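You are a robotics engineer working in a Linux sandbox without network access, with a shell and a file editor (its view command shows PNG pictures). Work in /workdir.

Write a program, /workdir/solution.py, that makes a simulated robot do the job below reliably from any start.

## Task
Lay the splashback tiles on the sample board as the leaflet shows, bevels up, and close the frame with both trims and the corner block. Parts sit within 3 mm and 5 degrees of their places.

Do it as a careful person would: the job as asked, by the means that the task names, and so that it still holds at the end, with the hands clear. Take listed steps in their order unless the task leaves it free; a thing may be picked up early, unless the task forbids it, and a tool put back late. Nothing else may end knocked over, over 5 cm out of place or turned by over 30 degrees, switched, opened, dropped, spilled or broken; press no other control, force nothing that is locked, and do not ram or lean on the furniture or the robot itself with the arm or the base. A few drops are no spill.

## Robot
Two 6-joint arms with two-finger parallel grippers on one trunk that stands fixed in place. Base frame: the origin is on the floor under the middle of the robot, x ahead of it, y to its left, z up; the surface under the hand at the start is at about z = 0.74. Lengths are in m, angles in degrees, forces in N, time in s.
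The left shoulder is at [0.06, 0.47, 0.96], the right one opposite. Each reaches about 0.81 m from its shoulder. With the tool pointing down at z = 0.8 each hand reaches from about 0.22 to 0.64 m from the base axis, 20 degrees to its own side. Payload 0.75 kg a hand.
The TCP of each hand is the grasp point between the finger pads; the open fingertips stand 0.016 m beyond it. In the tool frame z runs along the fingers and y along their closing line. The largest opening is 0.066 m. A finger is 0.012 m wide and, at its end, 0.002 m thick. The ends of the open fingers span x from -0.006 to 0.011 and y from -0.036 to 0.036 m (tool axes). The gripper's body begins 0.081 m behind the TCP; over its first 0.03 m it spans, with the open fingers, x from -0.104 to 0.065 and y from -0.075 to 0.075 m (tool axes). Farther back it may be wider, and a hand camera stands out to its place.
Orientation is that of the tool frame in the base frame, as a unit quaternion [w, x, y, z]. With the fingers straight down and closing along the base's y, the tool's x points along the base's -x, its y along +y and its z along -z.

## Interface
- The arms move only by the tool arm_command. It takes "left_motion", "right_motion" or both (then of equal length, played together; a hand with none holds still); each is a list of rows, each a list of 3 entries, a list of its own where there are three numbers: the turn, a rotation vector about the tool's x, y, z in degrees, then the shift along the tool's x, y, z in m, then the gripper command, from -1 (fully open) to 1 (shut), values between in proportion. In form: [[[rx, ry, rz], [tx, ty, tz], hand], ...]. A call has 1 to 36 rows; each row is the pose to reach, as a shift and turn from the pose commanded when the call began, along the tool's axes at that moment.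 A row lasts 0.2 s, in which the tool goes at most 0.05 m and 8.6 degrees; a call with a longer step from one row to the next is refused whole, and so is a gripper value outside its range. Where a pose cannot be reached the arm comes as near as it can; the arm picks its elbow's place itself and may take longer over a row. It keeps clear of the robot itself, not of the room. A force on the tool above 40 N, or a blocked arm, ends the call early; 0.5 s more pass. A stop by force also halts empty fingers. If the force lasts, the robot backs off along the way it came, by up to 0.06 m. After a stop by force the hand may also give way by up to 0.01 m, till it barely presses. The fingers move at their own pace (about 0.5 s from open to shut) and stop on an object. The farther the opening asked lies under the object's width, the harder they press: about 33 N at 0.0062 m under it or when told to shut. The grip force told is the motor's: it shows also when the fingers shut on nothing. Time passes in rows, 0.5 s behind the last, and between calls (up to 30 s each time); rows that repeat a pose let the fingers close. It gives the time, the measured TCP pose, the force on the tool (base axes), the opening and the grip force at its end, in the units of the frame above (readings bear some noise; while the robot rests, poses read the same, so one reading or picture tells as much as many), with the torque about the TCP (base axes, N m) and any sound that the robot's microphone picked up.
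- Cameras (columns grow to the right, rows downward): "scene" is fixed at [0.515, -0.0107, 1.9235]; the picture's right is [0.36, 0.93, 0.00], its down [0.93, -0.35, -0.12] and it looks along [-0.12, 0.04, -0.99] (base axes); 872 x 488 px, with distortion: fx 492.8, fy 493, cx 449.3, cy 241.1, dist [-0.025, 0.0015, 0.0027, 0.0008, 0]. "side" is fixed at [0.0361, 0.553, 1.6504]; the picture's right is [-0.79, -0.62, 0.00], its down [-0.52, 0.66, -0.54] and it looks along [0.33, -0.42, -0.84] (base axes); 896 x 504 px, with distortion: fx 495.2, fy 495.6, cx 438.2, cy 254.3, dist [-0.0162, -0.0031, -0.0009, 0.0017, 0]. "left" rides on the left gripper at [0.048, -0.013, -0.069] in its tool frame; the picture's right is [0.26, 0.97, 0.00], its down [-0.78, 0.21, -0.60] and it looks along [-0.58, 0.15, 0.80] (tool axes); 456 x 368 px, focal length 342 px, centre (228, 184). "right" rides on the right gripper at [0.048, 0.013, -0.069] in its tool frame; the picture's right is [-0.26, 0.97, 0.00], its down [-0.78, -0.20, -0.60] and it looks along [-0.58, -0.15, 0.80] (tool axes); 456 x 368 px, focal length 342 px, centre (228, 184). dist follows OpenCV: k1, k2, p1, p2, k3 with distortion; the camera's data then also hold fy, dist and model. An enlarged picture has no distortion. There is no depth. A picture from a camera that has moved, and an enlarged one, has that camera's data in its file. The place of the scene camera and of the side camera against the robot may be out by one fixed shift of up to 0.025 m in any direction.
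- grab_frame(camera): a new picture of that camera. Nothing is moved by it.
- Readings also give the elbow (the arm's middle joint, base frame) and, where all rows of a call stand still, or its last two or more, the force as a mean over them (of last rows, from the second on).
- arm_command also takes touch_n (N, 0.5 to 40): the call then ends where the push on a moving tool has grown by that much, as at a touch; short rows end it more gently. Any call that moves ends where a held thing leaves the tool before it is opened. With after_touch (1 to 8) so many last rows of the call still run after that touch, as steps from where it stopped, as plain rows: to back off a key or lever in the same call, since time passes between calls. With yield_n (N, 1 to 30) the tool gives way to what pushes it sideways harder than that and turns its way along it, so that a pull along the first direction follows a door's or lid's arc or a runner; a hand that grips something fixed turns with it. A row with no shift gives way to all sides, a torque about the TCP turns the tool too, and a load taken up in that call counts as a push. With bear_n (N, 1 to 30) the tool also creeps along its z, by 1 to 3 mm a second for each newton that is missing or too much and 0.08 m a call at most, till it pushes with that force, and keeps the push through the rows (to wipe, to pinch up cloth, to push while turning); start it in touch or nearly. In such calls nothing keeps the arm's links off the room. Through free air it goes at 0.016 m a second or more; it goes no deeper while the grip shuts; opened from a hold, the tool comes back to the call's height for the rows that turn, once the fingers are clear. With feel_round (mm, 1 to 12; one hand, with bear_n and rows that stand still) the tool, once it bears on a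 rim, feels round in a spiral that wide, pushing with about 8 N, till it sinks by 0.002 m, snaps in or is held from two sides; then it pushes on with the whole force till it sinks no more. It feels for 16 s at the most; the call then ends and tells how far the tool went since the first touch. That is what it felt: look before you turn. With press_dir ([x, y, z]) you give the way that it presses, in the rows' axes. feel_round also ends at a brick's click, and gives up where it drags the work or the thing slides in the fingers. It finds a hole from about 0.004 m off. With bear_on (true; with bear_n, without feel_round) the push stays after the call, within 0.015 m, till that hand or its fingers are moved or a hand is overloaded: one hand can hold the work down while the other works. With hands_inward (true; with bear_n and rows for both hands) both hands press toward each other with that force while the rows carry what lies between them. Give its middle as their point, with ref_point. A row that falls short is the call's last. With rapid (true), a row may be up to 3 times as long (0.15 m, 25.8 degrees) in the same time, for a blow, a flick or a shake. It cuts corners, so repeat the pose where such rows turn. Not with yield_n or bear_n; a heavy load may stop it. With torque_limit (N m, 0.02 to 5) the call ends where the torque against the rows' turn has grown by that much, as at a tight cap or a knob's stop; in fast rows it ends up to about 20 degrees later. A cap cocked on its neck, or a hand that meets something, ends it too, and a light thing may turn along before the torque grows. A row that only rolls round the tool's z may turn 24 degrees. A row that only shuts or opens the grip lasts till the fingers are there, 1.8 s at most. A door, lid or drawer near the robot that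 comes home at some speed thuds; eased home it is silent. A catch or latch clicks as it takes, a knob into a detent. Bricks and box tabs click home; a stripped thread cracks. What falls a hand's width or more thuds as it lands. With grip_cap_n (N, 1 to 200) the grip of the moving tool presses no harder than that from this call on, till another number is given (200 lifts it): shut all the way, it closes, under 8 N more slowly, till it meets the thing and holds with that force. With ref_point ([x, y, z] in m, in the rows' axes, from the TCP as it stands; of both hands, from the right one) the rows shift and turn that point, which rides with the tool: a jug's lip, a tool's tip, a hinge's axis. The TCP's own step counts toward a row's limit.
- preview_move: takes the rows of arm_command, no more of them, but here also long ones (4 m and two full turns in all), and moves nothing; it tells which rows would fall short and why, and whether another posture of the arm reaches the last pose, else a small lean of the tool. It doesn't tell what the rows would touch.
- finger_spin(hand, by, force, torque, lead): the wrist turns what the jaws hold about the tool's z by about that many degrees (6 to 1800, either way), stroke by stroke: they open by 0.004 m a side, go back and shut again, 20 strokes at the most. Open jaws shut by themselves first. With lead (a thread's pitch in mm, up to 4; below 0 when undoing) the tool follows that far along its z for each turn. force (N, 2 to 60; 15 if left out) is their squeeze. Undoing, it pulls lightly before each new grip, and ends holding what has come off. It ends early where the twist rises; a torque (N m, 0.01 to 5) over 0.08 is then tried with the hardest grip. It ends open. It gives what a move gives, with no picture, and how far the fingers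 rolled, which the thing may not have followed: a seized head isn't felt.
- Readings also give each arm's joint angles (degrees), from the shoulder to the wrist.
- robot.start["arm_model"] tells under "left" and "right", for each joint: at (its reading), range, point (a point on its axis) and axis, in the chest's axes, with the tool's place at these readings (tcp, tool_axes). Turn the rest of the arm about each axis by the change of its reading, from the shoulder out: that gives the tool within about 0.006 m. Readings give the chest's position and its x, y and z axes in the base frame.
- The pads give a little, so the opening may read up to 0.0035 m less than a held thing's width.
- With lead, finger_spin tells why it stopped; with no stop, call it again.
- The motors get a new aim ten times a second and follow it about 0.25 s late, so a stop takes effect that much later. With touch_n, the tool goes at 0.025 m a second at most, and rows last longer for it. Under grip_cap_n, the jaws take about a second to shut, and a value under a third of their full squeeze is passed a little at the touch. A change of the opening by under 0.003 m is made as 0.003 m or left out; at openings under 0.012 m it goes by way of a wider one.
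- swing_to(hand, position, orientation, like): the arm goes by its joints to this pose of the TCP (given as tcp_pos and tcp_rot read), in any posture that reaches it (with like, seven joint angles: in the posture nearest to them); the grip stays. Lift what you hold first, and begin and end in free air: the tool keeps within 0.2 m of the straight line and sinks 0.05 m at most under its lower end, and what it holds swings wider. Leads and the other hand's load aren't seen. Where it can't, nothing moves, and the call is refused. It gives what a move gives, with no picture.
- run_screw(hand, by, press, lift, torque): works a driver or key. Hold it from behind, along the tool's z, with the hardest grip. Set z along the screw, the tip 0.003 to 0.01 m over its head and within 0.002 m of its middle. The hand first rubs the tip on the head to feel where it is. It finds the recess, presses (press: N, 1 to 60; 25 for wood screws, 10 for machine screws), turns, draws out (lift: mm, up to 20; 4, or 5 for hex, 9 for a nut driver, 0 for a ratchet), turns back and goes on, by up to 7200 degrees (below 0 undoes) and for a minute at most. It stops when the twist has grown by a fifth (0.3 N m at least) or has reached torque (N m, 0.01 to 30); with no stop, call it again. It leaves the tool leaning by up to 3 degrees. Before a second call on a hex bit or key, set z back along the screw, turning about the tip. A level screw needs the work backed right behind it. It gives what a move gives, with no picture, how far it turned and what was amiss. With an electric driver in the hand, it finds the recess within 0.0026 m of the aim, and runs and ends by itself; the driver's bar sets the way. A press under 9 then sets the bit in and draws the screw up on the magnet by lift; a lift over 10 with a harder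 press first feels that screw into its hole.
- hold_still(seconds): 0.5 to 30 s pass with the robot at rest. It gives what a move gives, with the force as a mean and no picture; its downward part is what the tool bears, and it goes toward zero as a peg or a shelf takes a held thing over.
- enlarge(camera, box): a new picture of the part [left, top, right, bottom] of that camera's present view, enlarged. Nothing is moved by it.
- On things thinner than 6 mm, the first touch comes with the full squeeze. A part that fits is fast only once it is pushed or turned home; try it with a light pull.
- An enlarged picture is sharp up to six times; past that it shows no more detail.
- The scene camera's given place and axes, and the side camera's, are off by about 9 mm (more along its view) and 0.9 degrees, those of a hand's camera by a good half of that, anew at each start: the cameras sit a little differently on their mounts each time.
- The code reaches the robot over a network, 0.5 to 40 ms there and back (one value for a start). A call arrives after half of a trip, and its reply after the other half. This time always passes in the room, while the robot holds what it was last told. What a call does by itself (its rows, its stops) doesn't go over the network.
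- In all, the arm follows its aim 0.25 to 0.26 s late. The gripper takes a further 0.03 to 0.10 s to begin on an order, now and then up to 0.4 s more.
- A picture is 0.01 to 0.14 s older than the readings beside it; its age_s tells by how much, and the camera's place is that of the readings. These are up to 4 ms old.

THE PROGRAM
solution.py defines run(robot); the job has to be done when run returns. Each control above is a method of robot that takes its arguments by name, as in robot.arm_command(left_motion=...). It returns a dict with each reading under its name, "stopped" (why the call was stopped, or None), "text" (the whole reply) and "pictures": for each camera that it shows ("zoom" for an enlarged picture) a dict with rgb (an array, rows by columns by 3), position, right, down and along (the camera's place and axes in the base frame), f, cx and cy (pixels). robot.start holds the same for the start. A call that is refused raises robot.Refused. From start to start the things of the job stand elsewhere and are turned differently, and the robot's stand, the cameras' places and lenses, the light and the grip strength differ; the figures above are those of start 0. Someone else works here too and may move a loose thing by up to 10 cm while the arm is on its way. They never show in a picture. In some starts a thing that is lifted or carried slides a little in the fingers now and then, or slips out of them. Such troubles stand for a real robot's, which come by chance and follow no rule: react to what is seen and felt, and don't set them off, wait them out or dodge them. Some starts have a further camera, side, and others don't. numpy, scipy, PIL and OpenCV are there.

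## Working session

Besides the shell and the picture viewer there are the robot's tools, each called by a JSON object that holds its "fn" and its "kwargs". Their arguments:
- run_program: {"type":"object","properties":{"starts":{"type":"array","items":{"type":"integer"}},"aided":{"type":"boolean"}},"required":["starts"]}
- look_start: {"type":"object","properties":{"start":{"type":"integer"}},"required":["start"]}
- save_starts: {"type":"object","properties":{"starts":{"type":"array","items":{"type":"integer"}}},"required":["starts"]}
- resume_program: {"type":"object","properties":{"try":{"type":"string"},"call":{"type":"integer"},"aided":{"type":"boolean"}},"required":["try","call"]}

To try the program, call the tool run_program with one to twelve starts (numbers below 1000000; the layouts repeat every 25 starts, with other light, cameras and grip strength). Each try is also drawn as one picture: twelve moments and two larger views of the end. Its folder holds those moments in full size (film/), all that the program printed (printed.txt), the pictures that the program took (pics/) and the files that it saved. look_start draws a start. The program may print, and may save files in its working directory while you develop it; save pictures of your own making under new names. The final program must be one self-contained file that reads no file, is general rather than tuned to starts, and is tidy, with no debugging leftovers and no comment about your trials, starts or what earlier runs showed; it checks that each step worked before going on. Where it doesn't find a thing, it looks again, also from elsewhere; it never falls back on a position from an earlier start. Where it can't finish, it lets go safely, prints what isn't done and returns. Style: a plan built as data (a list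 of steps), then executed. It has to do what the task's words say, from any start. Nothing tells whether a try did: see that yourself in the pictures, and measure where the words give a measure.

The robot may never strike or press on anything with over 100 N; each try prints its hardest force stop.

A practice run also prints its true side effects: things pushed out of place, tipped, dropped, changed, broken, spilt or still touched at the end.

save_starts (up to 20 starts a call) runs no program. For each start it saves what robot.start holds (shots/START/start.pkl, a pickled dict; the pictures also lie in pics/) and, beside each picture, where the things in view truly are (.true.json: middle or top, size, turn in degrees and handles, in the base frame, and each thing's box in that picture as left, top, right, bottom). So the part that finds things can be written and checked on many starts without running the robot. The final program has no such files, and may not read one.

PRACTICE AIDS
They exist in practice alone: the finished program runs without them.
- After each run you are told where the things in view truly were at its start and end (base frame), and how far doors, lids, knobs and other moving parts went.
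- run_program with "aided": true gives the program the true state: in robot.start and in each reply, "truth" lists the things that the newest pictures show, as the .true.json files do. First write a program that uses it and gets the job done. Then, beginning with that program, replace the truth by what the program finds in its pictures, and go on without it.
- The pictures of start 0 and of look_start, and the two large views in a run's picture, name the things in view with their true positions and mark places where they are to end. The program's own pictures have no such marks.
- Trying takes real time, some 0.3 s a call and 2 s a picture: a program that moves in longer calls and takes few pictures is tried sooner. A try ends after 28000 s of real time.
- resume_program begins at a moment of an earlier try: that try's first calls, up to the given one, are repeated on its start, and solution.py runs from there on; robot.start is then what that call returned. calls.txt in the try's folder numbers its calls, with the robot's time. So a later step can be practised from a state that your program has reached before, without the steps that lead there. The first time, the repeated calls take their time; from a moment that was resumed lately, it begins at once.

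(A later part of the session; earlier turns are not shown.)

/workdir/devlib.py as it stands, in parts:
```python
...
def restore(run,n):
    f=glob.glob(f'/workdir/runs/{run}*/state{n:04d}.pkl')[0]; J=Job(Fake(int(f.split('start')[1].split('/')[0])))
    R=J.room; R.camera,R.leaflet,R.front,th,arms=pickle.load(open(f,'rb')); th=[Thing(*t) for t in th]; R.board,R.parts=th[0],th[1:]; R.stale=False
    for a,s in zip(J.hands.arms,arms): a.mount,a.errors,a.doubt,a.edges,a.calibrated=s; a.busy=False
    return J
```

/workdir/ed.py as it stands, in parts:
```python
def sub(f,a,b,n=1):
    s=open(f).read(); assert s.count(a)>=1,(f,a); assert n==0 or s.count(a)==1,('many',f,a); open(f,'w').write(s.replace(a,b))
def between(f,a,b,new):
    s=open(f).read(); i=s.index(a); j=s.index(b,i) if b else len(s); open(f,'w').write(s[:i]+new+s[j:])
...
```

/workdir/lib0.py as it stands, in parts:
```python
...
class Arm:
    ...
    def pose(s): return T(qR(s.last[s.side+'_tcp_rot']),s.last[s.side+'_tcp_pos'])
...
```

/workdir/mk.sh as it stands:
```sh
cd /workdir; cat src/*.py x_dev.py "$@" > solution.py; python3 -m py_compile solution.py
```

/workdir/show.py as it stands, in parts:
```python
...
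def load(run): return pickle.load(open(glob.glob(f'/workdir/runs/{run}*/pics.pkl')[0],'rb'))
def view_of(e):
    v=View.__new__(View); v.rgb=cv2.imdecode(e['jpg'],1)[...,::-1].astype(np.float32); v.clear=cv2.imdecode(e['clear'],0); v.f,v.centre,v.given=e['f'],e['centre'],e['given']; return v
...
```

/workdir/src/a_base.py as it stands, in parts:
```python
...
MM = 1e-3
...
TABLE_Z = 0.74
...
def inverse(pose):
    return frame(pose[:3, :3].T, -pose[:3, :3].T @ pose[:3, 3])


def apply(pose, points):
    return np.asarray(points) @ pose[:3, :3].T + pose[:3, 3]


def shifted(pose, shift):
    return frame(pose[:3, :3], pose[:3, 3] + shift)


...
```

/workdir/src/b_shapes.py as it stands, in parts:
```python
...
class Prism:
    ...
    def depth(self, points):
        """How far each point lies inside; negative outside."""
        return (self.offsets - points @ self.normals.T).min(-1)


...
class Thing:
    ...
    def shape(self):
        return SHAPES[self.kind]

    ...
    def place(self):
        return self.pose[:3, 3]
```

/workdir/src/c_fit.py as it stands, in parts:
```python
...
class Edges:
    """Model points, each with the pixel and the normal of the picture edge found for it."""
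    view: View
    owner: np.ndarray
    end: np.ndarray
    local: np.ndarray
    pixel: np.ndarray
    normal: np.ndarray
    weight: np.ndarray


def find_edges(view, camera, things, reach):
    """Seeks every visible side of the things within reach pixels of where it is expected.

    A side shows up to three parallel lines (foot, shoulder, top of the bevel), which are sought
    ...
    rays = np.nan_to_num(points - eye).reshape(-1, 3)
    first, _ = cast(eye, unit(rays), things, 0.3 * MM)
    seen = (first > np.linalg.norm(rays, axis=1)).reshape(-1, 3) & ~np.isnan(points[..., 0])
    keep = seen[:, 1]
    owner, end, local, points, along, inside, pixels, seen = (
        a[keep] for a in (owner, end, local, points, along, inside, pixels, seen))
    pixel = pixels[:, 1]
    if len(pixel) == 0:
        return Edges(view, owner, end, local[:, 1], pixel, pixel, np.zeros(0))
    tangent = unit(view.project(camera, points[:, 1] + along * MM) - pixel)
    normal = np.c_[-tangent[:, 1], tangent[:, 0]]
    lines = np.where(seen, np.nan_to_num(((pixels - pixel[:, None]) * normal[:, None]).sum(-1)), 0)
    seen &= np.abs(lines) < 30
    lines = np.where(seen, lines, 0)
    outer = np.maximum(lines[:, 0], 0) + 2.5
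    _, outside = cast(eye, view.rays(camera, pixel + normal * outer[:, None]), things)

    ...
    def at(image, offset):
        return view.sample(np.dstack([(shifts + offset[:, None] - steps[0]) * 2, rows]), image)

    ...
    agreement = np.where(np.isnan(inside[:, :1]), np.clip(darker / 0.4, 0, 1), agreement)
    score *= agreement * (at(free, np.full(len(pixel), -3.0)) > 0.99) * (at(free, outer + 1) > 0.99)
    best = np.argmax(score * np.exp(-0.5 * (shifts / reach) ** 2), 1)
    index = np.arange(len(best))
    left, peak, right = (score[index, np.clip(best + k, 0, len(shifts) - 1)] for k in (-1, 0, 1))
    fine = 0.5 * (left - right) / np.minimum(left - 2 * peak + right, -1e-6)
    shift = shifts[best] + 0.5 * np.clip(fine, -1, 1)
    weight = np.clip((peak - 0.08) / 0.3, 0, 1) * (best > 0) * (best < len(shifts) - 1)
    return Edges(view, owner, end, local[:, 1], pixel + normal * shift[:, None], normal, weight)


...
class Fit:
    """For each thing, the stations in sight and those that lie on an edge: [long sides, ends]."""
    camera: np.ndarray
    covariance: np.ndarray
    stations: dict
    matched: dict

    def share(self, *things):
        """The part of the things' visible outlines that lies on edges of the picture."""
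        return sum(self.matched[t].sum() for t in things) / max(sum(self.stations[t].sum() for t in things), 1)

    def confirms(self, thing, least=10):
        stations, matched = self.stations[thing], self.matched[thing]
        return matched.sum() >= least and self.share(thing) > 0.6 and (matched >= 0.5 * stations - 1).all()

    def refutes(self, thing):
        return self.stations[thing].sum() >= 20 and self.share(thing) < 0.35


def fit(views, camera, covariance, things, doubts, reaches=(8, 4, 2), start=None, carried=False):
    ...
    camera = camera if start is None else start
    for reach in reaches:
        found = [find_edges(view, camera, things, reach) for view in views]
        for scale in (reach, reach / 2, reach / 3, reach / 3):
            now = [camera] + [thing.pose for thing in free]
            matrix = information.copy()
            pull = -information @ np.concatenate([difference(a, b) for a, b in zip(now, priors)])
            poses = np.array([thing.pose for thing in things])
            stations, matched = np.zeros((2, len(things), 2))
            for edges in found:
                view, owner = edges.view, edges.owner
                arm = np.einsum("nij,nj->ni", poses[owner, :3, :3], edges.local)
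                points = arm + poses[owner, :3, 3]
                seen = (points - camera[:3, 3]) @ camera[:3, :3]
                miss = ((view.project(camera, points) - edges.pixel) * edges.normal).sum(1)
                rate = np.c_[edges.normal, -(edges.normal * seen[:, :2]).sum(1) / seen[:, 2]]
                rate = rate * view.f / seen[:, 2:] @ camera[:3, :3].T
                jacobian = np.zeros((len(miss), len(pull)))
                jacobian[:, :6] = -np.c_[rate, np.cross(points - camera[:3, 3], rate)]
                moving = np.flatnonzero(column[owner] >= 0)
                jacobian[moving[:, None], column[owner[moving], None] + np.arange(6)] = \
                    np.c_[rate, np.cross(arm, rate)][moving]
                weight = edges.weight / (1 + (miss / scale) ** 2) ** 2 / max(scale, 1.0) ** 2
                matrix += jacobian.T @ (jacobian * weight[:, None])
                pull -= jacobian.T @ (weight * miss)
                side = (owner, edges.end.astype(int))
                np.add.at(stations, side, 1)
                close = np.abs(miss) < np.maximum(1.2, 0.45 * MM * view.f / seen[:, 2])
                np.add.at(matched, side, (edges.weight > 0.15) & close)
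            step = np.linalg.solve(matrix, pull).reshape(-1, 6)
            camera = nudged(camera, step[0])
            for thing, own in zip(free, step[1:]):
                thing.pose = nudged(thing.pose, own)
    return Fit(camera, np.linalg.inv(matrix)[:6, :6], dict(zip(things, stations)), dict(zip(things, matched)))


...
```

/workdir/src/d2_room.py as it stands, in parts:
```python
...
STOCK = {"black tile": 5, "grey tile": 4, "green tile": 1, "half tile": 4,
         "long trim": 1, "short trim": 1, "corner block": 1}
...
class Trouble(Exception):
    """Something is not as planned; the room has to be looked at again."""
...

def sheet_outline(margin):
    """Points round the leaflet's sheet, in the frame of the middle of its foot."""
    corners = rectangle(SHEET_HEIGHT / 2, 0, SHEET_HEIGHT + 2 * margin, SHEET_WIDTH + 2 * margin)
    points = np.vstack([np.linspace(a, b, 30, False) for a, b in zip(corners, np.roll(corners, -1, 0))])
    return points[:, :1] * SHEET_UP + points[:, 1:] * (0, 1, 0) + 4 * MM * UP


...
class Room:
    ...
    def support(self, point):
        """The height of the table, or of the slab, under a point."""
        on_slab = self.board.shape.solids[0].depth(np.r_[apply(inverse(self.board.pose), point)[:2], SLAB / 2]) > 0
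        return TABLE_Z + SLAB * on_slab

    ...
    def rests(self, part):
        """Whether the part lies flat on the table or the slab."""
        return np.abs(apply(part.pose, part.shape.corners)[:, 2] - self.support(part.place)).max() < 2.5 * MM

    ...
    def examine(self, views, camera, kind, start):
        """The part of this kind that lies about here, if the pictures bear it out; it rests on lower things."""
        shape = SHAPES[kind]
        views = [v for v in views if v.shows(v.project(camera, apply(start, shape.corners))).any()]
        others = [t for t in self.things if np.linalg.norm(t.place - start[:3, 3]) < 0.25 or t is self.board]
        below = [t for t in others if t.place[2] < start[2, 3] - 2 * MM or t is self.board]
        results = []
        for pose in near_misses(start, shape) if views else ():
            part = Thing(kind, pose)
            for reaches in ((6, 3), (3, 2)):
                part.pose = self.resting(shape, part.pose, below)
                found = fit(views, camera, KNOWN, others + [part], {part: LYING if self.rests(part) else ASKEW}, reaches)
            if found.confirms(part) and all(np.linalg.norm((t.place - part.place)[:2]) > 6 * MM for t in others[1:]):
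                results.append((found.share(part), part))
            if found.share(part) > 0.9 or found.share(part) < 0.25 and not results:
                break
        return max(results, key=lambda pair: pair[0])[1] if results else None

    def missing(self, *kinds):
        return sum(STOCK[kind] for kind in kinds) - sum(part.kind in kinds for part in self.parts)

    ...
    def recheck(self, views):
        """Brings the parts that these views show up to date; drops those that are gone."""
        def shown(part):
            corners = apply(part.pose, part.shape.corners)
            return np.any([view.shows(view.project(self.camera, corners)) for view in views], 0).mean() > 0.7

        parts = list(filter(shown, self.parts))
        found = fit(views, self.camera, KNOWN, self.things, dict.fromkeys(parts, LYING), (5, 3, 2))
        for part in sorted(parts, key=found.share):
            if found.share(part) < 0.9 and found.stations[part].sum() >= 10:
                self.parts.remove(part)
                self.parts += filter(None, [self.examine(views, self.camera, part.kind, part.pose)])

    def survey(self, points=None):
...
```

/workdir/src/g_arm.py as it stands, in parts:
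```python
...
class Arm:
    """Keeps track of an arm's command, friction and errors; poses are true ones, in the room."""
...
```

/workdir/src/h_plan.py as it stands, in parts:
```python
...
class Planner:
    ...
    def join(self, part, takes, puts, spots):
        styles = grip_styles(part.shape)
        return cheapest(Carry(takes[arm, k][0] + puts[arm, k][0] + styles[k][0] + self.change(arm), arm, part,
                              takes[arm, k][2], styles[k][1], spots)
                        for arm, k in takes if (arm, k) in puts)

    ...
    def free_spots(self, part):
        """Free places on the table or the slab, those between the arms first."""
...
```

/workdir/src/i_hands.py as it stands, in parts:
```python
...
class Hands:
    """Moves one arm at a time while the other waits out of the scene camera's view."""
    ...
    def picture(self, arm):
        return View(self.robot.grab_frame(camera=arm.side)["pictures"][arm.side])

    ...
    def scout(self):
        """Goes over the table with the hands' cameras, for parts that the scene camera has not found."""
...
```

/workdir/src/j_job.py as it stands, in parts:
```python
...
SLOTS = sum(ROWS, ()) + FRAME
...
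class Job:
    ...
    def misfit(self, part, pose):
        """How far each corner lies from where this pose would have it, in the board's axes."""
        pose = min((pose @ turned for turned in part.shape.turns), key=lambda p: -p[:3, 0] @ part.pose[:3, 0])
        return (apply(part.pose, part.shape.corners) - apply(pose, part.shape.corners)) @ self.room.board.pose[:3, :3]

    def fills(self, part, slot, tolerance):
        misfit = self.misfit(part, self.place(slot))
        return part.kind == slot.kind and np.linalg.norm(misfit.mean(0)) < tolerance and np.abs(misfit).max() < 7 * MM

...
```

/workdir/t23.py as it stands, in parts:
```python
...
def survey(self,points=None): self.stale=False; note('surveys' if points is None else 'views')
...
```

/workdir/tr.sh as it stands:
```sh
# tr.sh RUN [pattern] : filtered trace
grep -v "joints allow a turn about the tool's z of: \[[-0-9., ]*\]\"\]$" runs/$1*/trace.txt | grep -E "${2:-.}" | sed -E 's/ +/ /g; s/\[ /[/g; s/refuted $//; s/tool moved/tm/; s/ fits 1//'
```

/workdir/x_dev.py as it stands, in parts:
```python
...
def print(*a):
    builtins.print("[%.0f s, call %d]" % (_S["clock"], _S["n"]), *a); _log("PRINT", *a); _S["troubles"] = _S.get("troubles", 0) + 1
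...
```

View /workdir/v/a.jpg

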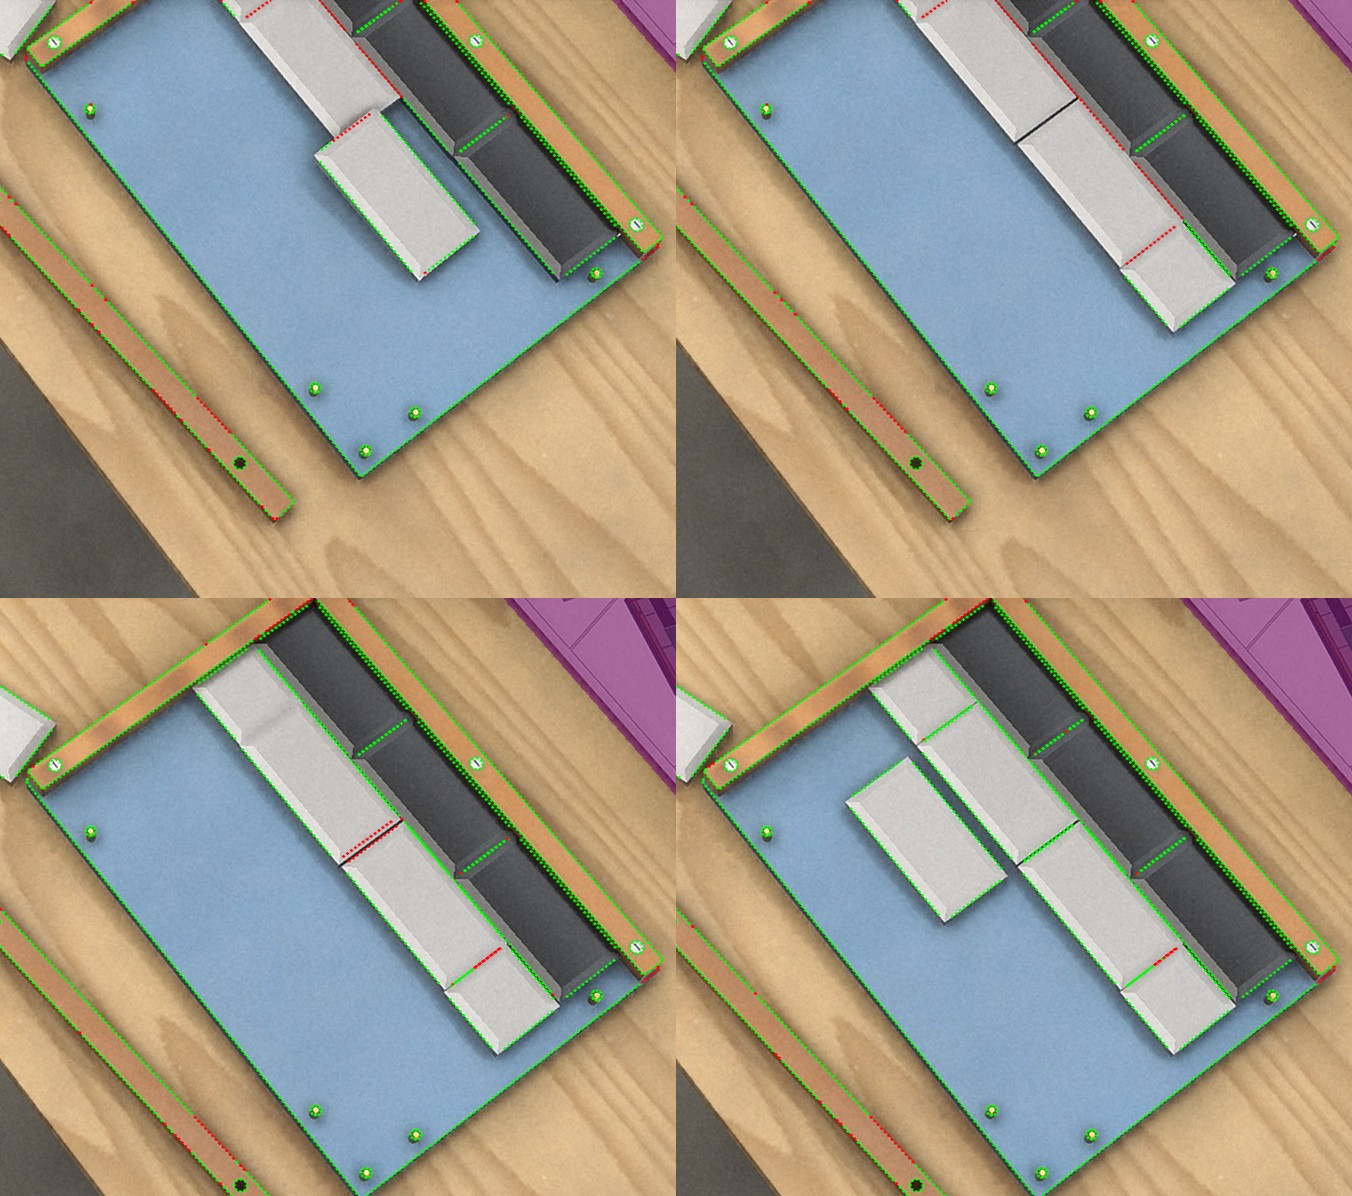

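```bash
cd /workdir && cat ed.py && python3 - <<'E'
from ed import *
sub(C,'''    """Model points, each with the pixel and the normal of the picture edge found for it."""
    view: View
    owner: np.ndarray
    end: np.ndarray
    local: np.ndarray
    pixel: np.ndarray
    normal: np.ndarray
    weight: np.ndarray
''','''    """Model points, each with the pixel and the normal of the picture edge found for it.

    Where like meets like in tint there may be no edge to find; all other points are firm.
    """
    view: View
    owner: np.ndarray
    end: np.ndarray
    local: np.ndarray
    pixel: np.ndarray
    normal: np.ndarray
    weight: np.ndarray
    firm: np.ndarray
''')
sub(C,"pixel, pixel, np.zeros(0))","pixel, pixel, np.zeros(0), end)")
sub(C,"    return Edges(view, owner, end, local[:, 1], pixel + normal * shift[:, None], normal, weight)",
"    firm = (size[:, 0] > 0.1) | np.isnan(inside[:, 0])\n    return Edges(view, owner, end, local[:, 1], pixel + normal * shift[:, None], normal, weight, firm)")
between(C,'    """For each thing, the stations in sight','    def refutes','''    """For each thing, its stations [long sides, ends]: those in sight, those that tell, those on an edge."""
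    camera: np.ndarray
    covariance: np.ndarray
    sighted: dict
    stations: dict
    matched: dict

    def share(self, *things):
        """The part of the things' visible outlines that lies on edges of the picture."""
        return sum(self.matched[t].sum() for t in things) / max(sum(self.stations[t].sum() for t in things), 1)

    def confirms(self, thing, least=10):
        stations, matched = self.stations[thing], self.matched[thing]
        return matched.sum() >= max(least, 0.5 * self.sighted[thing].sum()) and self.share(thing) > 0.6 \\
            and (matched >= 0.5 * stations - 1).all()

''')
sub(C,"            stations, matched = np.zeros((2, len(things), 2))","            counts = np.zeros((3, len(things), 2))")
between(C,"                side = (owner, edges.end.astype(int))","            step = np.linalg.solve",'''                hit = (edges.weight > 0.15) & (np.abs(miss) < np.maximum(1.2, 0.45 * MM * view.f / seen[:, 2]))
                for count, counted in zip(counts, (True, edges.firm | hit, hit)):
                    np.add.at(count, (owner, edges.end.astype(int)), counted)
''')
sub(C,"dict(zip(things, stations)), dict(zip(things, matched)))","*(dict(zip(things, count)) for count in counts))")
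sub(R,'''            if found.confirms(part) and all(np.linalg.norm((t.place - part.place)[:2]) > 6 * MM for t in others[1:]):
                results.append((found.share(part), part))
''','''            if found.confirms(part) and not any(clashes(part, other) for other in others):
                results.append((found.share(part) + 0.05 * (not results), part))
''')
sub(R,'''def sheet_outline(margin):''','''def clashes(part, other):
    """Whether a part would have to lie in another thing, or be that very thing."""
    points = apply(inverse(other.pose) @ part.pose, part.shape.sole)
    return max(solid.depth(points).max() for solid in other.shape.solids[:3]) > 2.5 * MM \\
        or other.kind != "board" and np.linalg.norm((other.place - part.place)[:2]) < 6 * MM


def sheet_outline(margin):''')
sub(R,'''                self.parts += filter(None, [self.examine(views, self.camera, part.kind, part.pose)])
''','''                better = self.examine(views, self.camera, part.kind, part.pose)
                self.parts += [better or part] if better or found.confirms(part) else []
''')
E
sed -n '/^class Fit/,/^def fit/p' src/c_fit.py; ls runs/022*/ | grep state | tr '\n' ' '
```

```text
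def sub(f,a,b,n=1):
    s=open(f).read(); assert s.count(a)>=1,(f,a); assert n==0 or s.count(a)==1,('many',f,a); open(f,'w').write(s.replace(a,b))
def between(f,a,b,new):
    s=open(f).read(); i=s.index(a); j=s.index(b,i) if b else len(s); open(f,'w').write(s[:i]+new+s[j:])
A,B,C,D1,R,E,K,G,P,H,J=['/workdir/src/'+n+'.py' for n in 'a_base b_shapes c_fit d1_find d2_room e_fingers f_kin g_arm h_plan i_hands j_job'.split()]
class Fit:
    """For each thing, its stations [long sides, ends]: those in sight, those that tell, those on an edge."""
    camera: np.ndarray
    covariance: np.ndarray
    sighted: dict
    stations: dict
    matched: dict

    def share(self, *things):
        """The part of the things' visible outlines that lies on edges of the picture."""
        return sum(self.matched[t].sum() for t in things) / max(sum(self.stations[t].sum() for t in things), 1)

    def confirms(self, thing, least=10):
        stations, matched = self.stations[thing], self.matched[thing]
        return matched.sum() >= max(least, 0.5 * self.sighted[thing].sum()) and self.share(thing) > 0.6 \
            and (matched >= 0.5 * stations - 1).all()

    def refutes(self, thing):
        return self.stations[thing].sum() >= 20 and self.share(thing) < 0.35


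def fit(views, camera, covariance, things, doubts, reaches=(8, 4, 2), start=None, carried=False):
state0017.pkl state0063.pkl state0073.pkl state0086.pkl state0099.pkl state0116.pkl state0127.pkl state0138.pkl state0155.pkl state0166.pkl state0178.pkl state0193.pkl state0204.pkl state0215.pkl state0227.pkl state0239.pkl state0259.pkl state0280.pkl state0309.pkl state0325.pkl state0339.pkl state0349.pkl state0364.pkl state0379.pkl state0410.pkl state0438.pkl state0455.pkl state0466.pkl state0477.pkl state0487.pkl state0500.pkl state0518.pkl state0531.pkl state0542.pkl state0554.pkl state0582.pkl state0600.pkl state0631.pkl state0659.pkl state0691.pkl state0708.pkl state0720.pkl state0731.pkl state0746.pkl state0762.pkl state0777.pkl state0792.pkl state0807.pkl state0822.pkl state0837.pkl state0852.pkl state0867.pkl state0882.pkl 
```

```bash
cd /workdir && cat > t27.py <<'E'
# replay logged surveys from the state before them
from show import *
import sys,re
run=sys.argv[1]; L=load(run)
ns=sorted(int(f[-8:-4]) for f in glob.glob(f'runs/{run}*/state*.pkl'))
def laid(J):
    out=[]
    for k,slot in enumerate(SLOTS):
        for p in J.room.parts:
            m=J.misfit(p,J.place(slot))/MM
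            if p.kind==slot.kind and np.abs(m.mean(0)).max()<20: out.append("%d:%.1f,%.1f"%(k,*m.mean(0)[:2]))
    return ' '.join(out)
J=None
for a,b in zip(ns,ns[1:]):
    if len(sys.argv)>2 and not int(sys.argv[2])<=b<=int(sys.argv[3]): continue
    if J is None: J=restore(run,a)
    views=[view_of(e) for e in L if e['tag']=='survey' and e['n']==b]
    K=restore(run,b)
    # parts that moved a lot take their logged pose, a little off
    for p in K.room.parts:
        d=[np.linalg.norm(p.place-q.place) for q in J.room.parts if q.kind==p.kind]
        if d and min(d)>6*MM:
            gone=[q for q in J.room.parts if q.kind==p.kind and min([np.linalg.norm(q.place-r.place) for r in K.room.parts if r.kind==p.kind])>6*MM]
            if gone: gone[0].pose=shifted(p.pose,(0.001,-0.001,0))
    J.room.recheck(views)
    print(b,len(J.room.parts),laid(J))
    if laid(J)!=laid(K): print('     was',laid(K))
E
python3 t27.py 022 540 800
```

```text
542 17 0:0.9,0.6 1:0.6,1.1 2:0.9,1.7 3:1.4,0.4 4:0.4,-2.1
     was 0:1.0,0.7 1:0.7,1.0 2:1.0,1.7 3:1.4,0.8 4:0.4,-2.1
554 17 0:0.8,0.6 1:0.6,1.0 2:0.9,1.7 3:1.4,0.7 4:0.5,1.6
     was 0:0.9,0.7 1:0.6,1.1 2:1.0,1.8 3:1.4,0.8 4:0.5,1.6
582 17 0:0.9,0.6 1:0.7,1.1 2:1.0,1.6 3:1.4,0.8 4:0.6,1.6
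     was 0:0.9,0.9 1:0.7,1.1 2:1.0,1.6 3:1.4,0.9 4:0.6,1.6
600 17 0:0.8,0.6 1:0.6,1.1 2:0.9,1.7 3:1.4,0.7 4:0.5,1.6 11:15.0,4.6
     was 0:0.9,0.7 1:0.6,1.1 2:1.0,1.7 3:1.4,0.8 4:0.5,1.6 11:15.1,4.6
631 17 0:0.9,0.6 1:0.7,1.1 2:1.0,1.6 3:1.4,0.8 4:0.6,1.6
     was 0:0.9,0.8 1:0.7,1.1 2:1.0,1.6 3:1.5,0.8 4:0.6,1.6
659 17 0:0.9,0.6 1:0.7,1.1 2:1.0,1.6 3:1.4,0.8 4:0.6,1.7 5:-16.3,4.2
     was 0:0.9,0.8 1:0.7,1.1 2:1.0,1.6 3:1.5,0.9 5:-16.3,4.2
691 17 0:0.8,0.6 1:0.7,1.1 2:0.9,1.7 3:1.3,0.7 4:0.6,1.0 5:0.9,-0.3
     was 0:0.9,0.7 1:0.8,1.1 2:0.9,1.8 3:1.4,0.8 4:0.6,-0.8 5:0.9,-0.1
708 17 0:0.9,0.5 1:0.7,1.1 2:0.9,1.7 3:1.4,0.8 4:0.6,0.9 5:1.0,-0.3 6:-1.2,-13.7
     was 0:1.0,0.7 1:0.8,1.2 2:1.0,1.8 3:1.4,0.8 4:0.6,-0.8 5:1.0,-0.3 6:-1.2,-13.7
720 17 0:0.8,0.5 1:0.7,1.0 2:0.9,1.7 3:1.3,0.7 4:0.6,1.0 5:1.0,-0.3 6:-0.9,0.3
     was 0:0.9,0.7 1:0.8,1.0 2:1.0,1.8 3:1.4,0.7 4:0.6,-0.7 5:1.0,-0.3 6:-0.9,0.3
731 17 0:0.8,0.6 1:0.7,1.1 2:0.9,1.7 3:1.4,0.7 4:0.6,1.0 5:1.0,-0.3 6:-0.0,-0.0
     was 0:0.9,0.7 1:0.8,1.1 2:1.0,1.8 3:1.4,0.3 4:0.6,3.7 5:1.0,-0.3 6:-0.0,-0.0
746 17 0:0.9,0.6 1:0.8,1.1 2:0.9,1.6 3:1.4,0.8 4:0.6,1.0 5:1.0,-0.2 6:-0.0,-0.1
     was 0:0.9,0.8 1:0.8,1.1 2:1.0,1.6 3:1.4,0.9 6:-0.0,-0.1
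762 17 0:0.9,0.5 1:0.9,0.9 2:0.9,1.6 3:1.4,0.8 4:1.4,0.7 5:0.9,-0.4 6:-0.0,0.0
     was 0:1.0,0.7 1:1.1,1.0 2:1.0,1.7 3:1.4,0.8 4:1.4,0.3 5:0.9,-0.4 6:-0.0,0.0
777 17 0:1.0,0.7 1:0.9,1.1 2:0.9,1.6 3:1.4,0.8 4:1.5,0.6 5:0.9,-0.4 6:-0.0,-0.1
     was 0:1.1,0.9 1:1.1,1.1 2:1.0,1.6 3:1.5,1.7 4:1.5,-0.7 5:0.9,-0.3 6:-0.0,-0.1
792 17 0:1.0,0.7 1:0.9,1.1 2:0.9,1.6 3:1.4,0.8 4:1.5,0.6 5:0.9,-0.3 6:-0.0,-0.1
     was 0:1.1,0.9 1:1.1,1.1 2:1.0,1.6 3:1.4,1.7 4:1.5,-0.7 5:0.9,-0.4 6:-0.0,-0.1
```

```bash
cd /workdir && bash tr.sh 022 | awk '($1>=413 && $1<=470) || ($1>=566 && $1<=612)' | grep -E "DROP|CARRY|survey|PRINT|look#|SCOUT|scout|LET_GO|DO |PUSH|take|trouble" | cut -c1-300
```

```text
 413.5 239 survey: pics to #60; 17 parts, missing []; laid: 0:1.0,0.7/-0.0 1:0.7,0.9/-0.4
 413.5 239 DO ('lay', ['the black tile in row 1, place 3'])
 413.5 239 CARRY left black tile [677.1 237.4 740. ] cost 2.7 tilt 30 off 0 spots 1
 420.7 241 look#61 True share 1.00 of 97 tm [0.2 0.3 0.8] [0.1 0. 0. ] black tile [58. 26.] [58. 26.] vs guess [-0.3 -0.1 -0. -0. -0. -0.1] b(15.1 145.0 0.0 | 0.0 0.0 -38.3) 
 425.2 245 take: width 48.0 miss [0.4 0.7 0.5] rot [0.2 0.1 0.3] F [-9.3 2.7 2.6]
 428.6 247 look#62 True share 0.86 of 422 tm [-0.1 -0.2 0. ] [0. -0.1 0.1] black tile [42. 16.] [44. 22.] vs guess [0. -2. -0.4 -0.1 -0.1 -0. ] b(-185.3 -125.0 36.8 | -0.0 0.0 -89.6) slot[-61.1 -75.1 25.2] max 75.3 
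 442.8 259 survey: pics to #63; 17 parts, missing []; laid: 0:1.0,0.7/0.0 1:0.7,0.9/-0.4
 442.8 259 CARRY right black tile [476. -29.2 751.6] cost 2.1 tilt 30 off 0 spots 34
 448.1 261 look#64 False fits 8 share 0.81 of 616 tm [0. -0. 0.1] [0. -0. -0.] black tile [0. 12.] [58. 23.] vs guess [0. 0. 0. 0. 0. 0.] b(-183.7 -123.0 11.6 | -0.0 -0.0 90.3) slot[-59.4 -73.1 -0. ] max 73.2 refuted ['black tile']
 448.1 261 !! trouble in carry the black tile is not where it should be
 448.1 261 PRINT Trouble: the black tile is not where it should be.
 448.1 261 LET_GO 
 456.0 280 survey: pics to #79; 17 parts, missing []; laid: 0:1.1,0.8/-0.0 1:0.8,1.0/-0.2
 456.0 280 CARRY right black tile [536. -67.6 751.6] cost 2.1 tilt 30 off 0 spots 34
 464.7 282 look#80 True share 0.87 of 707 tm [-0.3 -0.5 -0.1] [-0. -0.1 0. ] black tile [58. 26.] [58. 26.] vs guess [-0.4 -0.3 -0. 0. 0. -0.1] b(-123.8 -161.2 11.6 | -0.0 -0.0 89.5) slot[0.4 86.7 -0. ] max 86.9 
 469.6 287 take: width 48.4 miss [0.7 1.3 -1.4] rot [0.1 -0.3 0. ] F [-4.6 -3. 4.4]
 567.1 364 survey: pics to #104; 17 parts, missing []; laid: 0:1.0,0.7/-0.0 1:0.7,1.1/-0.1 2:1.0,1.7/-0.0
 567.1 364 DO ('check', ['the black tile in row 1, place 1'])
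 567.1 379 survey: pics to #119; 17 parts, missing []; laid: 0:1.0,0.8/0.0 1:0.7,1.0/0.0 2:1.0,1.6/-0.1
 567.1 379 DO ('lay', ['the half tile in row 2, place 1'])
 567.1 379 CARRY right half tile [589. -350.1 740. ] cost 5.3 tilt 43 off -6 spots 36
 576.5 381 look#120 True share 0.77 of 1063 tm [0. 0.6 0.2] [0.1 -0.1 0.1] half tile [26. 26.] [26. 26.] vs guess [-0.3 0.7 -0. 0. 0. -0.3] b(-68.6 -442.3 -0.0 | -0.0 -0.0 100.3) refuted ['grey tile']
 580.8 385 take: width 48.0 miss [0.4 0.5 -0.5] rot [-0.2 -0. -0.4] F [-0.2 -1.5 2.5]
 585.1 387 look#121 True fits 2 share 0.83 of 218 tm [-0.8 -0.6 0.3] [0.1 0.1 -0.1] half tile [7. 12.] [9. 12.] vs guess [-0.4 -2.9 0.6 -0.8 -0.2 -0. ] b(-166.2 -30.4 37.0 | -0.5 1.2 90.2) slot[7.5 -5.2 25.4] max 26.2 
 585.1 387 !! trouble in put the half tile cannot be set down as it is held
 585.1 387 !! trouble in carry the half tile cannot be set down as it is held
 585.1 387 PRINT Trouble: the half tile cannot be set down as it is held.
 585.1 387 LET_GO 
 598.8 410 survey: pics to #136; 17 parts, missing []; laid: 0:1.0,0.8/-0.0 1:0.7,1.1/-0.0 2:1.0,1.6/-0.1
 598.8 410 CARRY left half tile [525.8 -23.9 751.6] cost 2.0 tilt 43 off 0 spots 36
 606.3 412 look#137 True share 0.86 of 528 tm [-1.3 0.5 0. ] [0. -0.1 0. ] half tile [26. 13.] [26. 13.] vs guess [-1.3 -0.4 0. 0. -0. 0. ] b(-135.3 -117.7 11.6 | 0.0 0.0 -89.6) slot[38.5 -92.6 -0. ] max 92.8 
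 610.7 416 take: width 48.0 miss [1. -1.6 0.5] rot [-0.2 -0.3 -0.1] F [-3.5 2.1 2.4]
```

```bash
cd /workdir && python3 - <<'E'
from ed import *
between(J,'''    def candidates(self, slot):''','''        strokes = {part''','''    def settled(self, part, besides=None):
        return any(self.fills(part, slot, 6 * MM) for slot in SLOTS if slot != besides)

    def aside(self, part):
        return self.room.rests(part) and self.room.support(part.place) == TABLE_Z

    def candidates(self, slot):
        """The parts that are free to go into the slot; one that lies on the board or on another comes alone."""
        def free():
            return [part for part in self.room.parts if part.kind == slot.kind and not self.settled(part, slot)]

        if self.room.stale or not free():
            self.survey()
            if self.room.missing(*STOCK):
                self.hands.scout()
        if not free():
            raise Trouble(f"no {slot.kind} is seen")
        parts = sorted(free(), key=lambda part: (self.aside(part), np.linalg.norm(part.place - self.place(slot)[:3, 3])))
        return parts if self.aside(parts[0]) else parts[:1]

    def clearing(self, wanted):
        """A carry that takes a stray part, other than the wanted ones, to a free place on the table."""
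        for part in self.room.parts:
            if not (part in wanted or self.aside(part) or self.settled(part)):
                spots = (spot for spot in self.planner.free_spots(part) if spot.pose[2, 3] == TABLE_Z)
                carry = self.planner.carry([part], list(itertools.islice(spots, 60)))
                if carry:
                    return carry
        return None

    def fetch(self, parts, spots):
        """Carries one of the parts on its way, else clears that way, else drags one to where it can be taken."""
        carry = self.planner.carry(parts, spots) or self.clearing(parts)
        if carry:
            self.hands.carry(carry)
            return self.survey(carry.part)
''')
E
cat t23.py simall.sh
```

```text
from devlib import *
import sys,time
rng=np.random.default_rng(0)
V=len(sys.argv)>1 and sys.argv[1]=='v'
S={}
def note(k,v=1): S[k]=S.get(k,0)+v
def follow(self,path,opening=None,free=True):
    path=np.array(path); note('calls'); note('rows',len(path))
    over=np.maximum(JOINT_LOW-path,path-JOINT_HIGH).max(0)/DEG
    if over.max()>1.0: S.setdefault('over',[]).append((int(over.argmax()),round(over.max(),1)))
    if opening is not None: self.opening=opening; self.width=opening
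    if J.room.leaflet is not None and len(path):
        G=lambda q:min(J.room.headroom(apply(self.tool_at(q),J.hands.outline(self))),plate_gap(self,q,J.hands.outline(self))); h=min(G(q) for q in path); S['head']=min(S.get('head',999),round(h*1e3))
        if h<2*MM and V:
            import traceback
            print('   !! head',round(h*1e3),self.side,[f.name for f in traceback.extract_stack()[-6:-1]],'load',self.load and self.load.kind,'from',self.tool[:3,3].round(3),'to',self.tool_at(path[-1])[:3,3].round(3),'ends',[round(1e3*G(q)) for q in (self.q,path[-1])])
    self.q=np.clip(path[-1],JOINT_LOW-DEG,JOINT_HIGH+0.6*DEG); self.aim=self.q
Arm.follow=follow; Arm.settle=lambda *a,**k:None
def fingers(self,o): self.opening=o; self.width=o+9*MM if self.load is None and o<self.width else o; note('calls')
Arm.set_fingers=fingers
def swing(self,q): self.q=self.aim=q; note('calls')
Arm.swing=swing
def look(self,arm,part=None,guesses=(),rough=False):
    note('looks')
    if part:
        part.pose=guesses[0][0]
        c=arm.tool@arm.mount; l=apply(inverse(c),part.place); px=342*l[:2]/l[2]
        if part is not arm.load and (abs(px[0])>170 or abs(px[1])>150): S.setdefault('offview',[]).append((part.kind,px.round().tolist()))
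    return True
Hands.look=look; Room.refine=lambda *a:None; Hands.picture=lambda *a:None
fit_mount=lambda shots,m:(m,1.0)
import devlib; devlib.fit_mount=fit_mount
def survey(self,points=None): self.stale=False; note('surveys' if points is None else 'views')
Room.survey=survey
_carry,_push,_bear,_put=Hands.carry,Hands.push,Hands.bear_on,Hands.put
def tiltof(R): return round(np.degrees(np.arccos(min(1,-R[2,2]))))
def carry(self,plan):
    note('relay' if len(plan.spots)==1 and not plan.spots[0].pinned else 'carry'); p0=plan.part.place.copy(); _carry(self,plan)
    if not plan.spots[0].pinned: plan.part.pose=plan.part.pose@flat(*rng.normal(0,0.7*MM,2),0,rng.normal(0,0.5*DEG))
    S['maxcost']=max(S.get('maxcost',0),round(float(plan.cost),1))
    if V: print('  carry',plan.arm.side,plan.part.kind,(p0[:2]*1e3).round(),'->',(apply(inverse(J.room.board.pose),plan.part.place)[:2]*1e3).round(1),'cost %.1f'%plan.cost,'tilt',tiltof(plan.grip),'off',round(apply(plan.grip,TIP)[0]*1e3))
def push(self,tile,stroke,ahead,expected):
    note('push'); _push(self,tile,stroke,ahead,expected); tile.pose=tile.pose@flat(*rng.normal(0,0.3*MM,2),0,rng.normal(0,0.2*DEG))
    S['pushcost']=max(S.get('pushcost',0),round(float(stroke.cost),1))
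    if V: print('    push',stroke.arm.side,(stroke.shift[:2]*1e3).round(1),'cost %.1f'%stroke.cost,'tilt',tiltof(stroke.start),'lean %.2f flat %.2f'%(stroke.start[:3,2]@ahead,stroke.start[:3,0]@ahead))
def bear(self,stroke):
    r=_bear(self,stroke)
    if np.abs(stroke.shift[:2]).max()>0:
        note('drag'); p=min(J.room.parts,key=lambda t:t.shape.solids[0].depth(apply(inverse(t.pose),apply(stroke.start,TIP)))*-1)
        if V: print('  drag',p.kind,p.place[:2].round(3),stroke.shift.round(3),tiltof(stroke.start))
    return r
Hands.carry,Hands.push,Hands.bear_on=carry,push,bear
for s in [int(a) for a in sys.argv[1+V:]] or range(25):
    S.clear(); J=Job(Fake(s)); leaf,th=pickle.load(open(f'v/room{s}.pkl','rb')); th=[Thing(*t) for t in th]
    if s==16: th[-1].pose=flat(0.4,-0.55,TABLE_Z)
    R=J.room; R.leaflet,R.board,R.parts=leaf,th[0],th[1:]; R.front=min(apply(t.pose,t.shape.corners)[:,0].min() for t in th)
    t0=time.time(); ok=all(J.do(st) for st in PLAN); J.let_go()
    print(s,R.board.place[:2].round(2),ok,len(J.unfinished(SLOTS)),'t %.0f'%(time.time()-t0),S,flush=True)
(timeout 570 python3 t23.py $1 0 1 2 3 4 5 6 7 8 9 10 11 12 > v/sim_a.txt 2>&1 &) ; timeout 570 python3 t23.py $1 13 14 15 16 17 18 19 20 21 22 23 24 > v/sim_b.txt 2>&1; while pgrep -f t23.py >/dev/null; do sleep 2; done
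```

```bash
cd /workdir && python3 - <<'E'
from ed import *
sub('t23.py',"import devlib; devlib.fit_mount=fit_mount","""import devlib; devlib.fit_mount=fit_mount
class NoFit:
    def refutes(s,p): return False
devlib.fit=lambda *a,**k:NoFit(); Hands.glance=lambda *a:(None,(None,None,None)); Arm.rock=lambda *a:None; Arm.nudge=lambda *a:None""")
sub('t23.py',"        part.pose=guesses[0][0]\n","        part.pose=guesses[0][0].copy()\n")
E
bash simall.sh; cat v/sim_a.txt v/sim_b.txt | cut -c1-260
```

```text
0 [0.61 0.1 ] True 0 t 19 {'calls': 406, 'surveys': 7, 'rows': 3106, 'head': 8, 'looks': 77, 'carry': 17, 'maxcost': 3.6, 'views': 37, 'push': 18, 'pushcost': 1.3, 'relay': 2}
1 [0.61 0.1 ] True 0 t 24 {'calls': 431, 'surveys': 7, 'rows': 3307, 'head': 18, 'looks': 81, 'carry': 17, 'maxcost': 4.5, 'views': 40, 'push': 20, 'pushcost': 1.3, 'relay': 2, 'drag': 1}
2 [ 0.61 -0.  ] True 0 t 26 {'calls': 431, 'surveys': 7, 'rows': 3262, 'head': 4, 'looks': 83, 'carry': 17, 'maxcost': 2.7, 'views': 39, 'push': 16, 'pushcost': 1.4, 'relay': 5, 'drag': 1}
3 [0.66 0.1 ] True 0 t 43 {'calls': 479, 'surveys': 7, 'rows': 3778, 'head': 32, 'looks': 89, 'carry': 17, 'maxcost': 4.6, 'views': 45, 'push': 22, 'pushcost': 2.3, 'relay': 5, 'drag': 1}
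4 [ 0.61 -0.  ] True 0 t 22 {'calls': 427, 'surveys': 7, 'rows': 3232, 'head': 12, 'looks': 81, 'carry': 17, 'maxcost': 4.5, 'views': 39, 'push': 18, 'pushcost': 1.3, 'relay': 4}
5 [0.56 0.1 ] True 0 t 18 {'calls': 385, 'surveys': 7, 'rows': 2909, 'head': 7, 'looks': 74, 'carry': 17, 'maxcost': 3.5, 'views': 35, 'push': 17, 'pushcost': 1.5, 'relay': 1}
6 [0.66 0.15] True 0 t 47 {'calls': 502, 'surveys': 7, 'rows': 4021, 'head': 36, 'looks': 93, 'carry': 17, 'maxcost': 5.8, 'views': 48, 'push': 24, 'pushcost': 1.5, 'relay': 4, 'drag': 3}
7 [0.66 0.2 ] True 0 t 19 {'calls': 431, 'surveys': 7, 'rows': 3422, 'head': 23, 'looks': 79, 'carry': 17, 'maxcost': 4.1, 'views': 40, 'push': 22, 'pushcost': 1.3, 'relay': 1}
8 [0.61 0.1 ] True 0 t 30 {'calls': 440, 'surveys': 7, 'rows': 3422, 'head': 14, 'looks': 82, 'carry': 17, 'maxcost': 4.5, 'views': 41, 'push': 21, 'pushcost': 1.4, 'relay': 2, 'drag': 1}
9 [0.66 0.15] True 0 t 37 {'calls': 484, 'surveys': 7, 'rows': 3795, 'head': 21, 'looks': 88, 'carry': 17, 'maxcost': 4.9, 'views': 46, 'push': 25, 'pushcost': 1.4, 'relay': 4}
10 [0.66 0.15] True 0 t 41 {'calls': 503, 'surveys': 7, 'rows': 3959, 'head': 17, 'looks': 93, 'carry': 17, 'maxcost': 4.9, 'views': 48, 'push': 24, 'pushcost': 1.4, 'relay': 4, 'drag': 3}
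11 [0.61 0.1 ] True 0 t 31 {'calls': 413, 'surveys': 7, 'rows': 3199, 'head': 5, 'looks': 78, 'carry': 17, 'maxcost': 3.5, 'views': 38, 'push': 19, 'pushcost': 1.9, 'relay': 2}
12 [0.51 0.2 ] True 0 t 38 {'calls': 412, 'surveys': 7, 'rows': 3157, 'head': -3, 'looks': 80, 'carry': 17, 'maxcost': 4.3, 'views': 38, 'push': 17, 'pushcost': 1.4, 'drag': 3, 'relay': 1}
13 [0.57 0.25] True 0 t 21 {'calls': 382, 'surveys': 7, 'rows': 2881, 'head': 7, 'looks': 74, 'carry': 17, 'maxcost': 3.1, 'views': 34, 'push': 15, 'pushcost': 1.4, 'relay': 2}
14 [0.57 0.2 ] True 0 t 19 {'calls': 375, 'surveys': 7, 'rows': 2823, 'head': 9, 'looks': 72, 'carry': 17, 'maxcost': 3.1, 'views': 33, 'push': 15, 'pushcost': 1.8, 'relay': 1}
15 [0.62 0.1 ] True 0 t 28 {'calls': 438, 'surveys': 7, 'rows': 3358, 'head': 23, 'looks': 82, 'carry': 17, 'maxcost': 4.4, 'views': 41, 'push': 21, 'pushcost': 1.6, 'relay': 2, 'drag': 1}
16 [0.62 0.  ] True 0 t 35 {'calls': 441, 'surveys': 7, 'rows': 3340, 'head': 15, 'looks': 85, 'carry': 17, 'maxcost': 2.7, 'views': 40, 'push': 16, 'pushcost': 1.6, 'relay': 5, 'drag': 2}
17 [0.57 0.1 ] True 0 t 19 {'calls': 394, 'surveys': 7, 'rows': 2955, 'head': 5, 'looks': 75, 'carry': 17, 'maxcost': 3.3, 'views': 36, 'push': 18, 'pushcost': 1.6, 'relay': 1}
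18 [0.57 0.15] True 0 t 32 {'calls': 385, 'surveys': 7, 'rows': 2891, 'head': 4, 'looks': 74, 'carry': 17, 'maxcost': 3.7, 'views': 35, 'push': 17, 'pushcost': 1.5, 'relay': 1}
19 [0.62 0.1 ] True 0 t 40 {'calls': 447, 'surveys': 7, 'rows': 3450, 'head': 5, 'looks': 84, 'carry': 17, 'maxcost': 4.4, 'views': 42, 'push': 21, 'pushcost': 1.5, 'relay': 2, 'drag': 2}
20 [0.57 0.35] True 0 t 22 {'calls': 383, 'surveys': 7, 'rows': 2870, 'head': 2, 'looks': 74, 'carry': 17, 'maxcost': 3.9, 'views': 34, 'push': 15, 'pushcost': 1.9, 'relay': 2}
21 [0.66 0.15] True 0 t 44 {'calls': 484, 'surveys': 7, 'rows': 3905, 'head': 21, 'looks': 89, 'carry': 17, 'maxcost': 4.9, 'views': 46, 'push': 24, 'pushcost': 1.2, 'relay': 3, 'drag': 2}
22 [0.61 0.1 ] True 0 t 27 {'calls': 439, 'surveys': 7, 'rows': 3337, 'head': 19, 'looks': 83, 'carry': 17, 'maxcost': 4.7, 'views': 41, 'push': 20, 'pushcost': 1.5, 'relay': 2, 'drag': 2}
23 [0.57 0.1 ] True 0 t 20 {'calls': 377, 'surveys': 7, 'rows': 2864, 'head': 7, 'looks': 73, 'carry': 17, 'maxcost': 3.2, 'views': 34, 'push': 16, 'pushcost': 1.5, 'relay': 1}
24 [0.57 0.1 ] True 0 t 23 {'calls': 395, 'surveys': 7, 'rows': 2984, 'head': 18, 'looks': 76, 'carry': 17, 'maxcost': 3.2, 'views': 36, 'push': 17, 'pushcost': 1.1, 'relay': 1, 'drag': 1}
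```

```bash
cd /workdir && bash mk.sh
```

```text
(no output)
```

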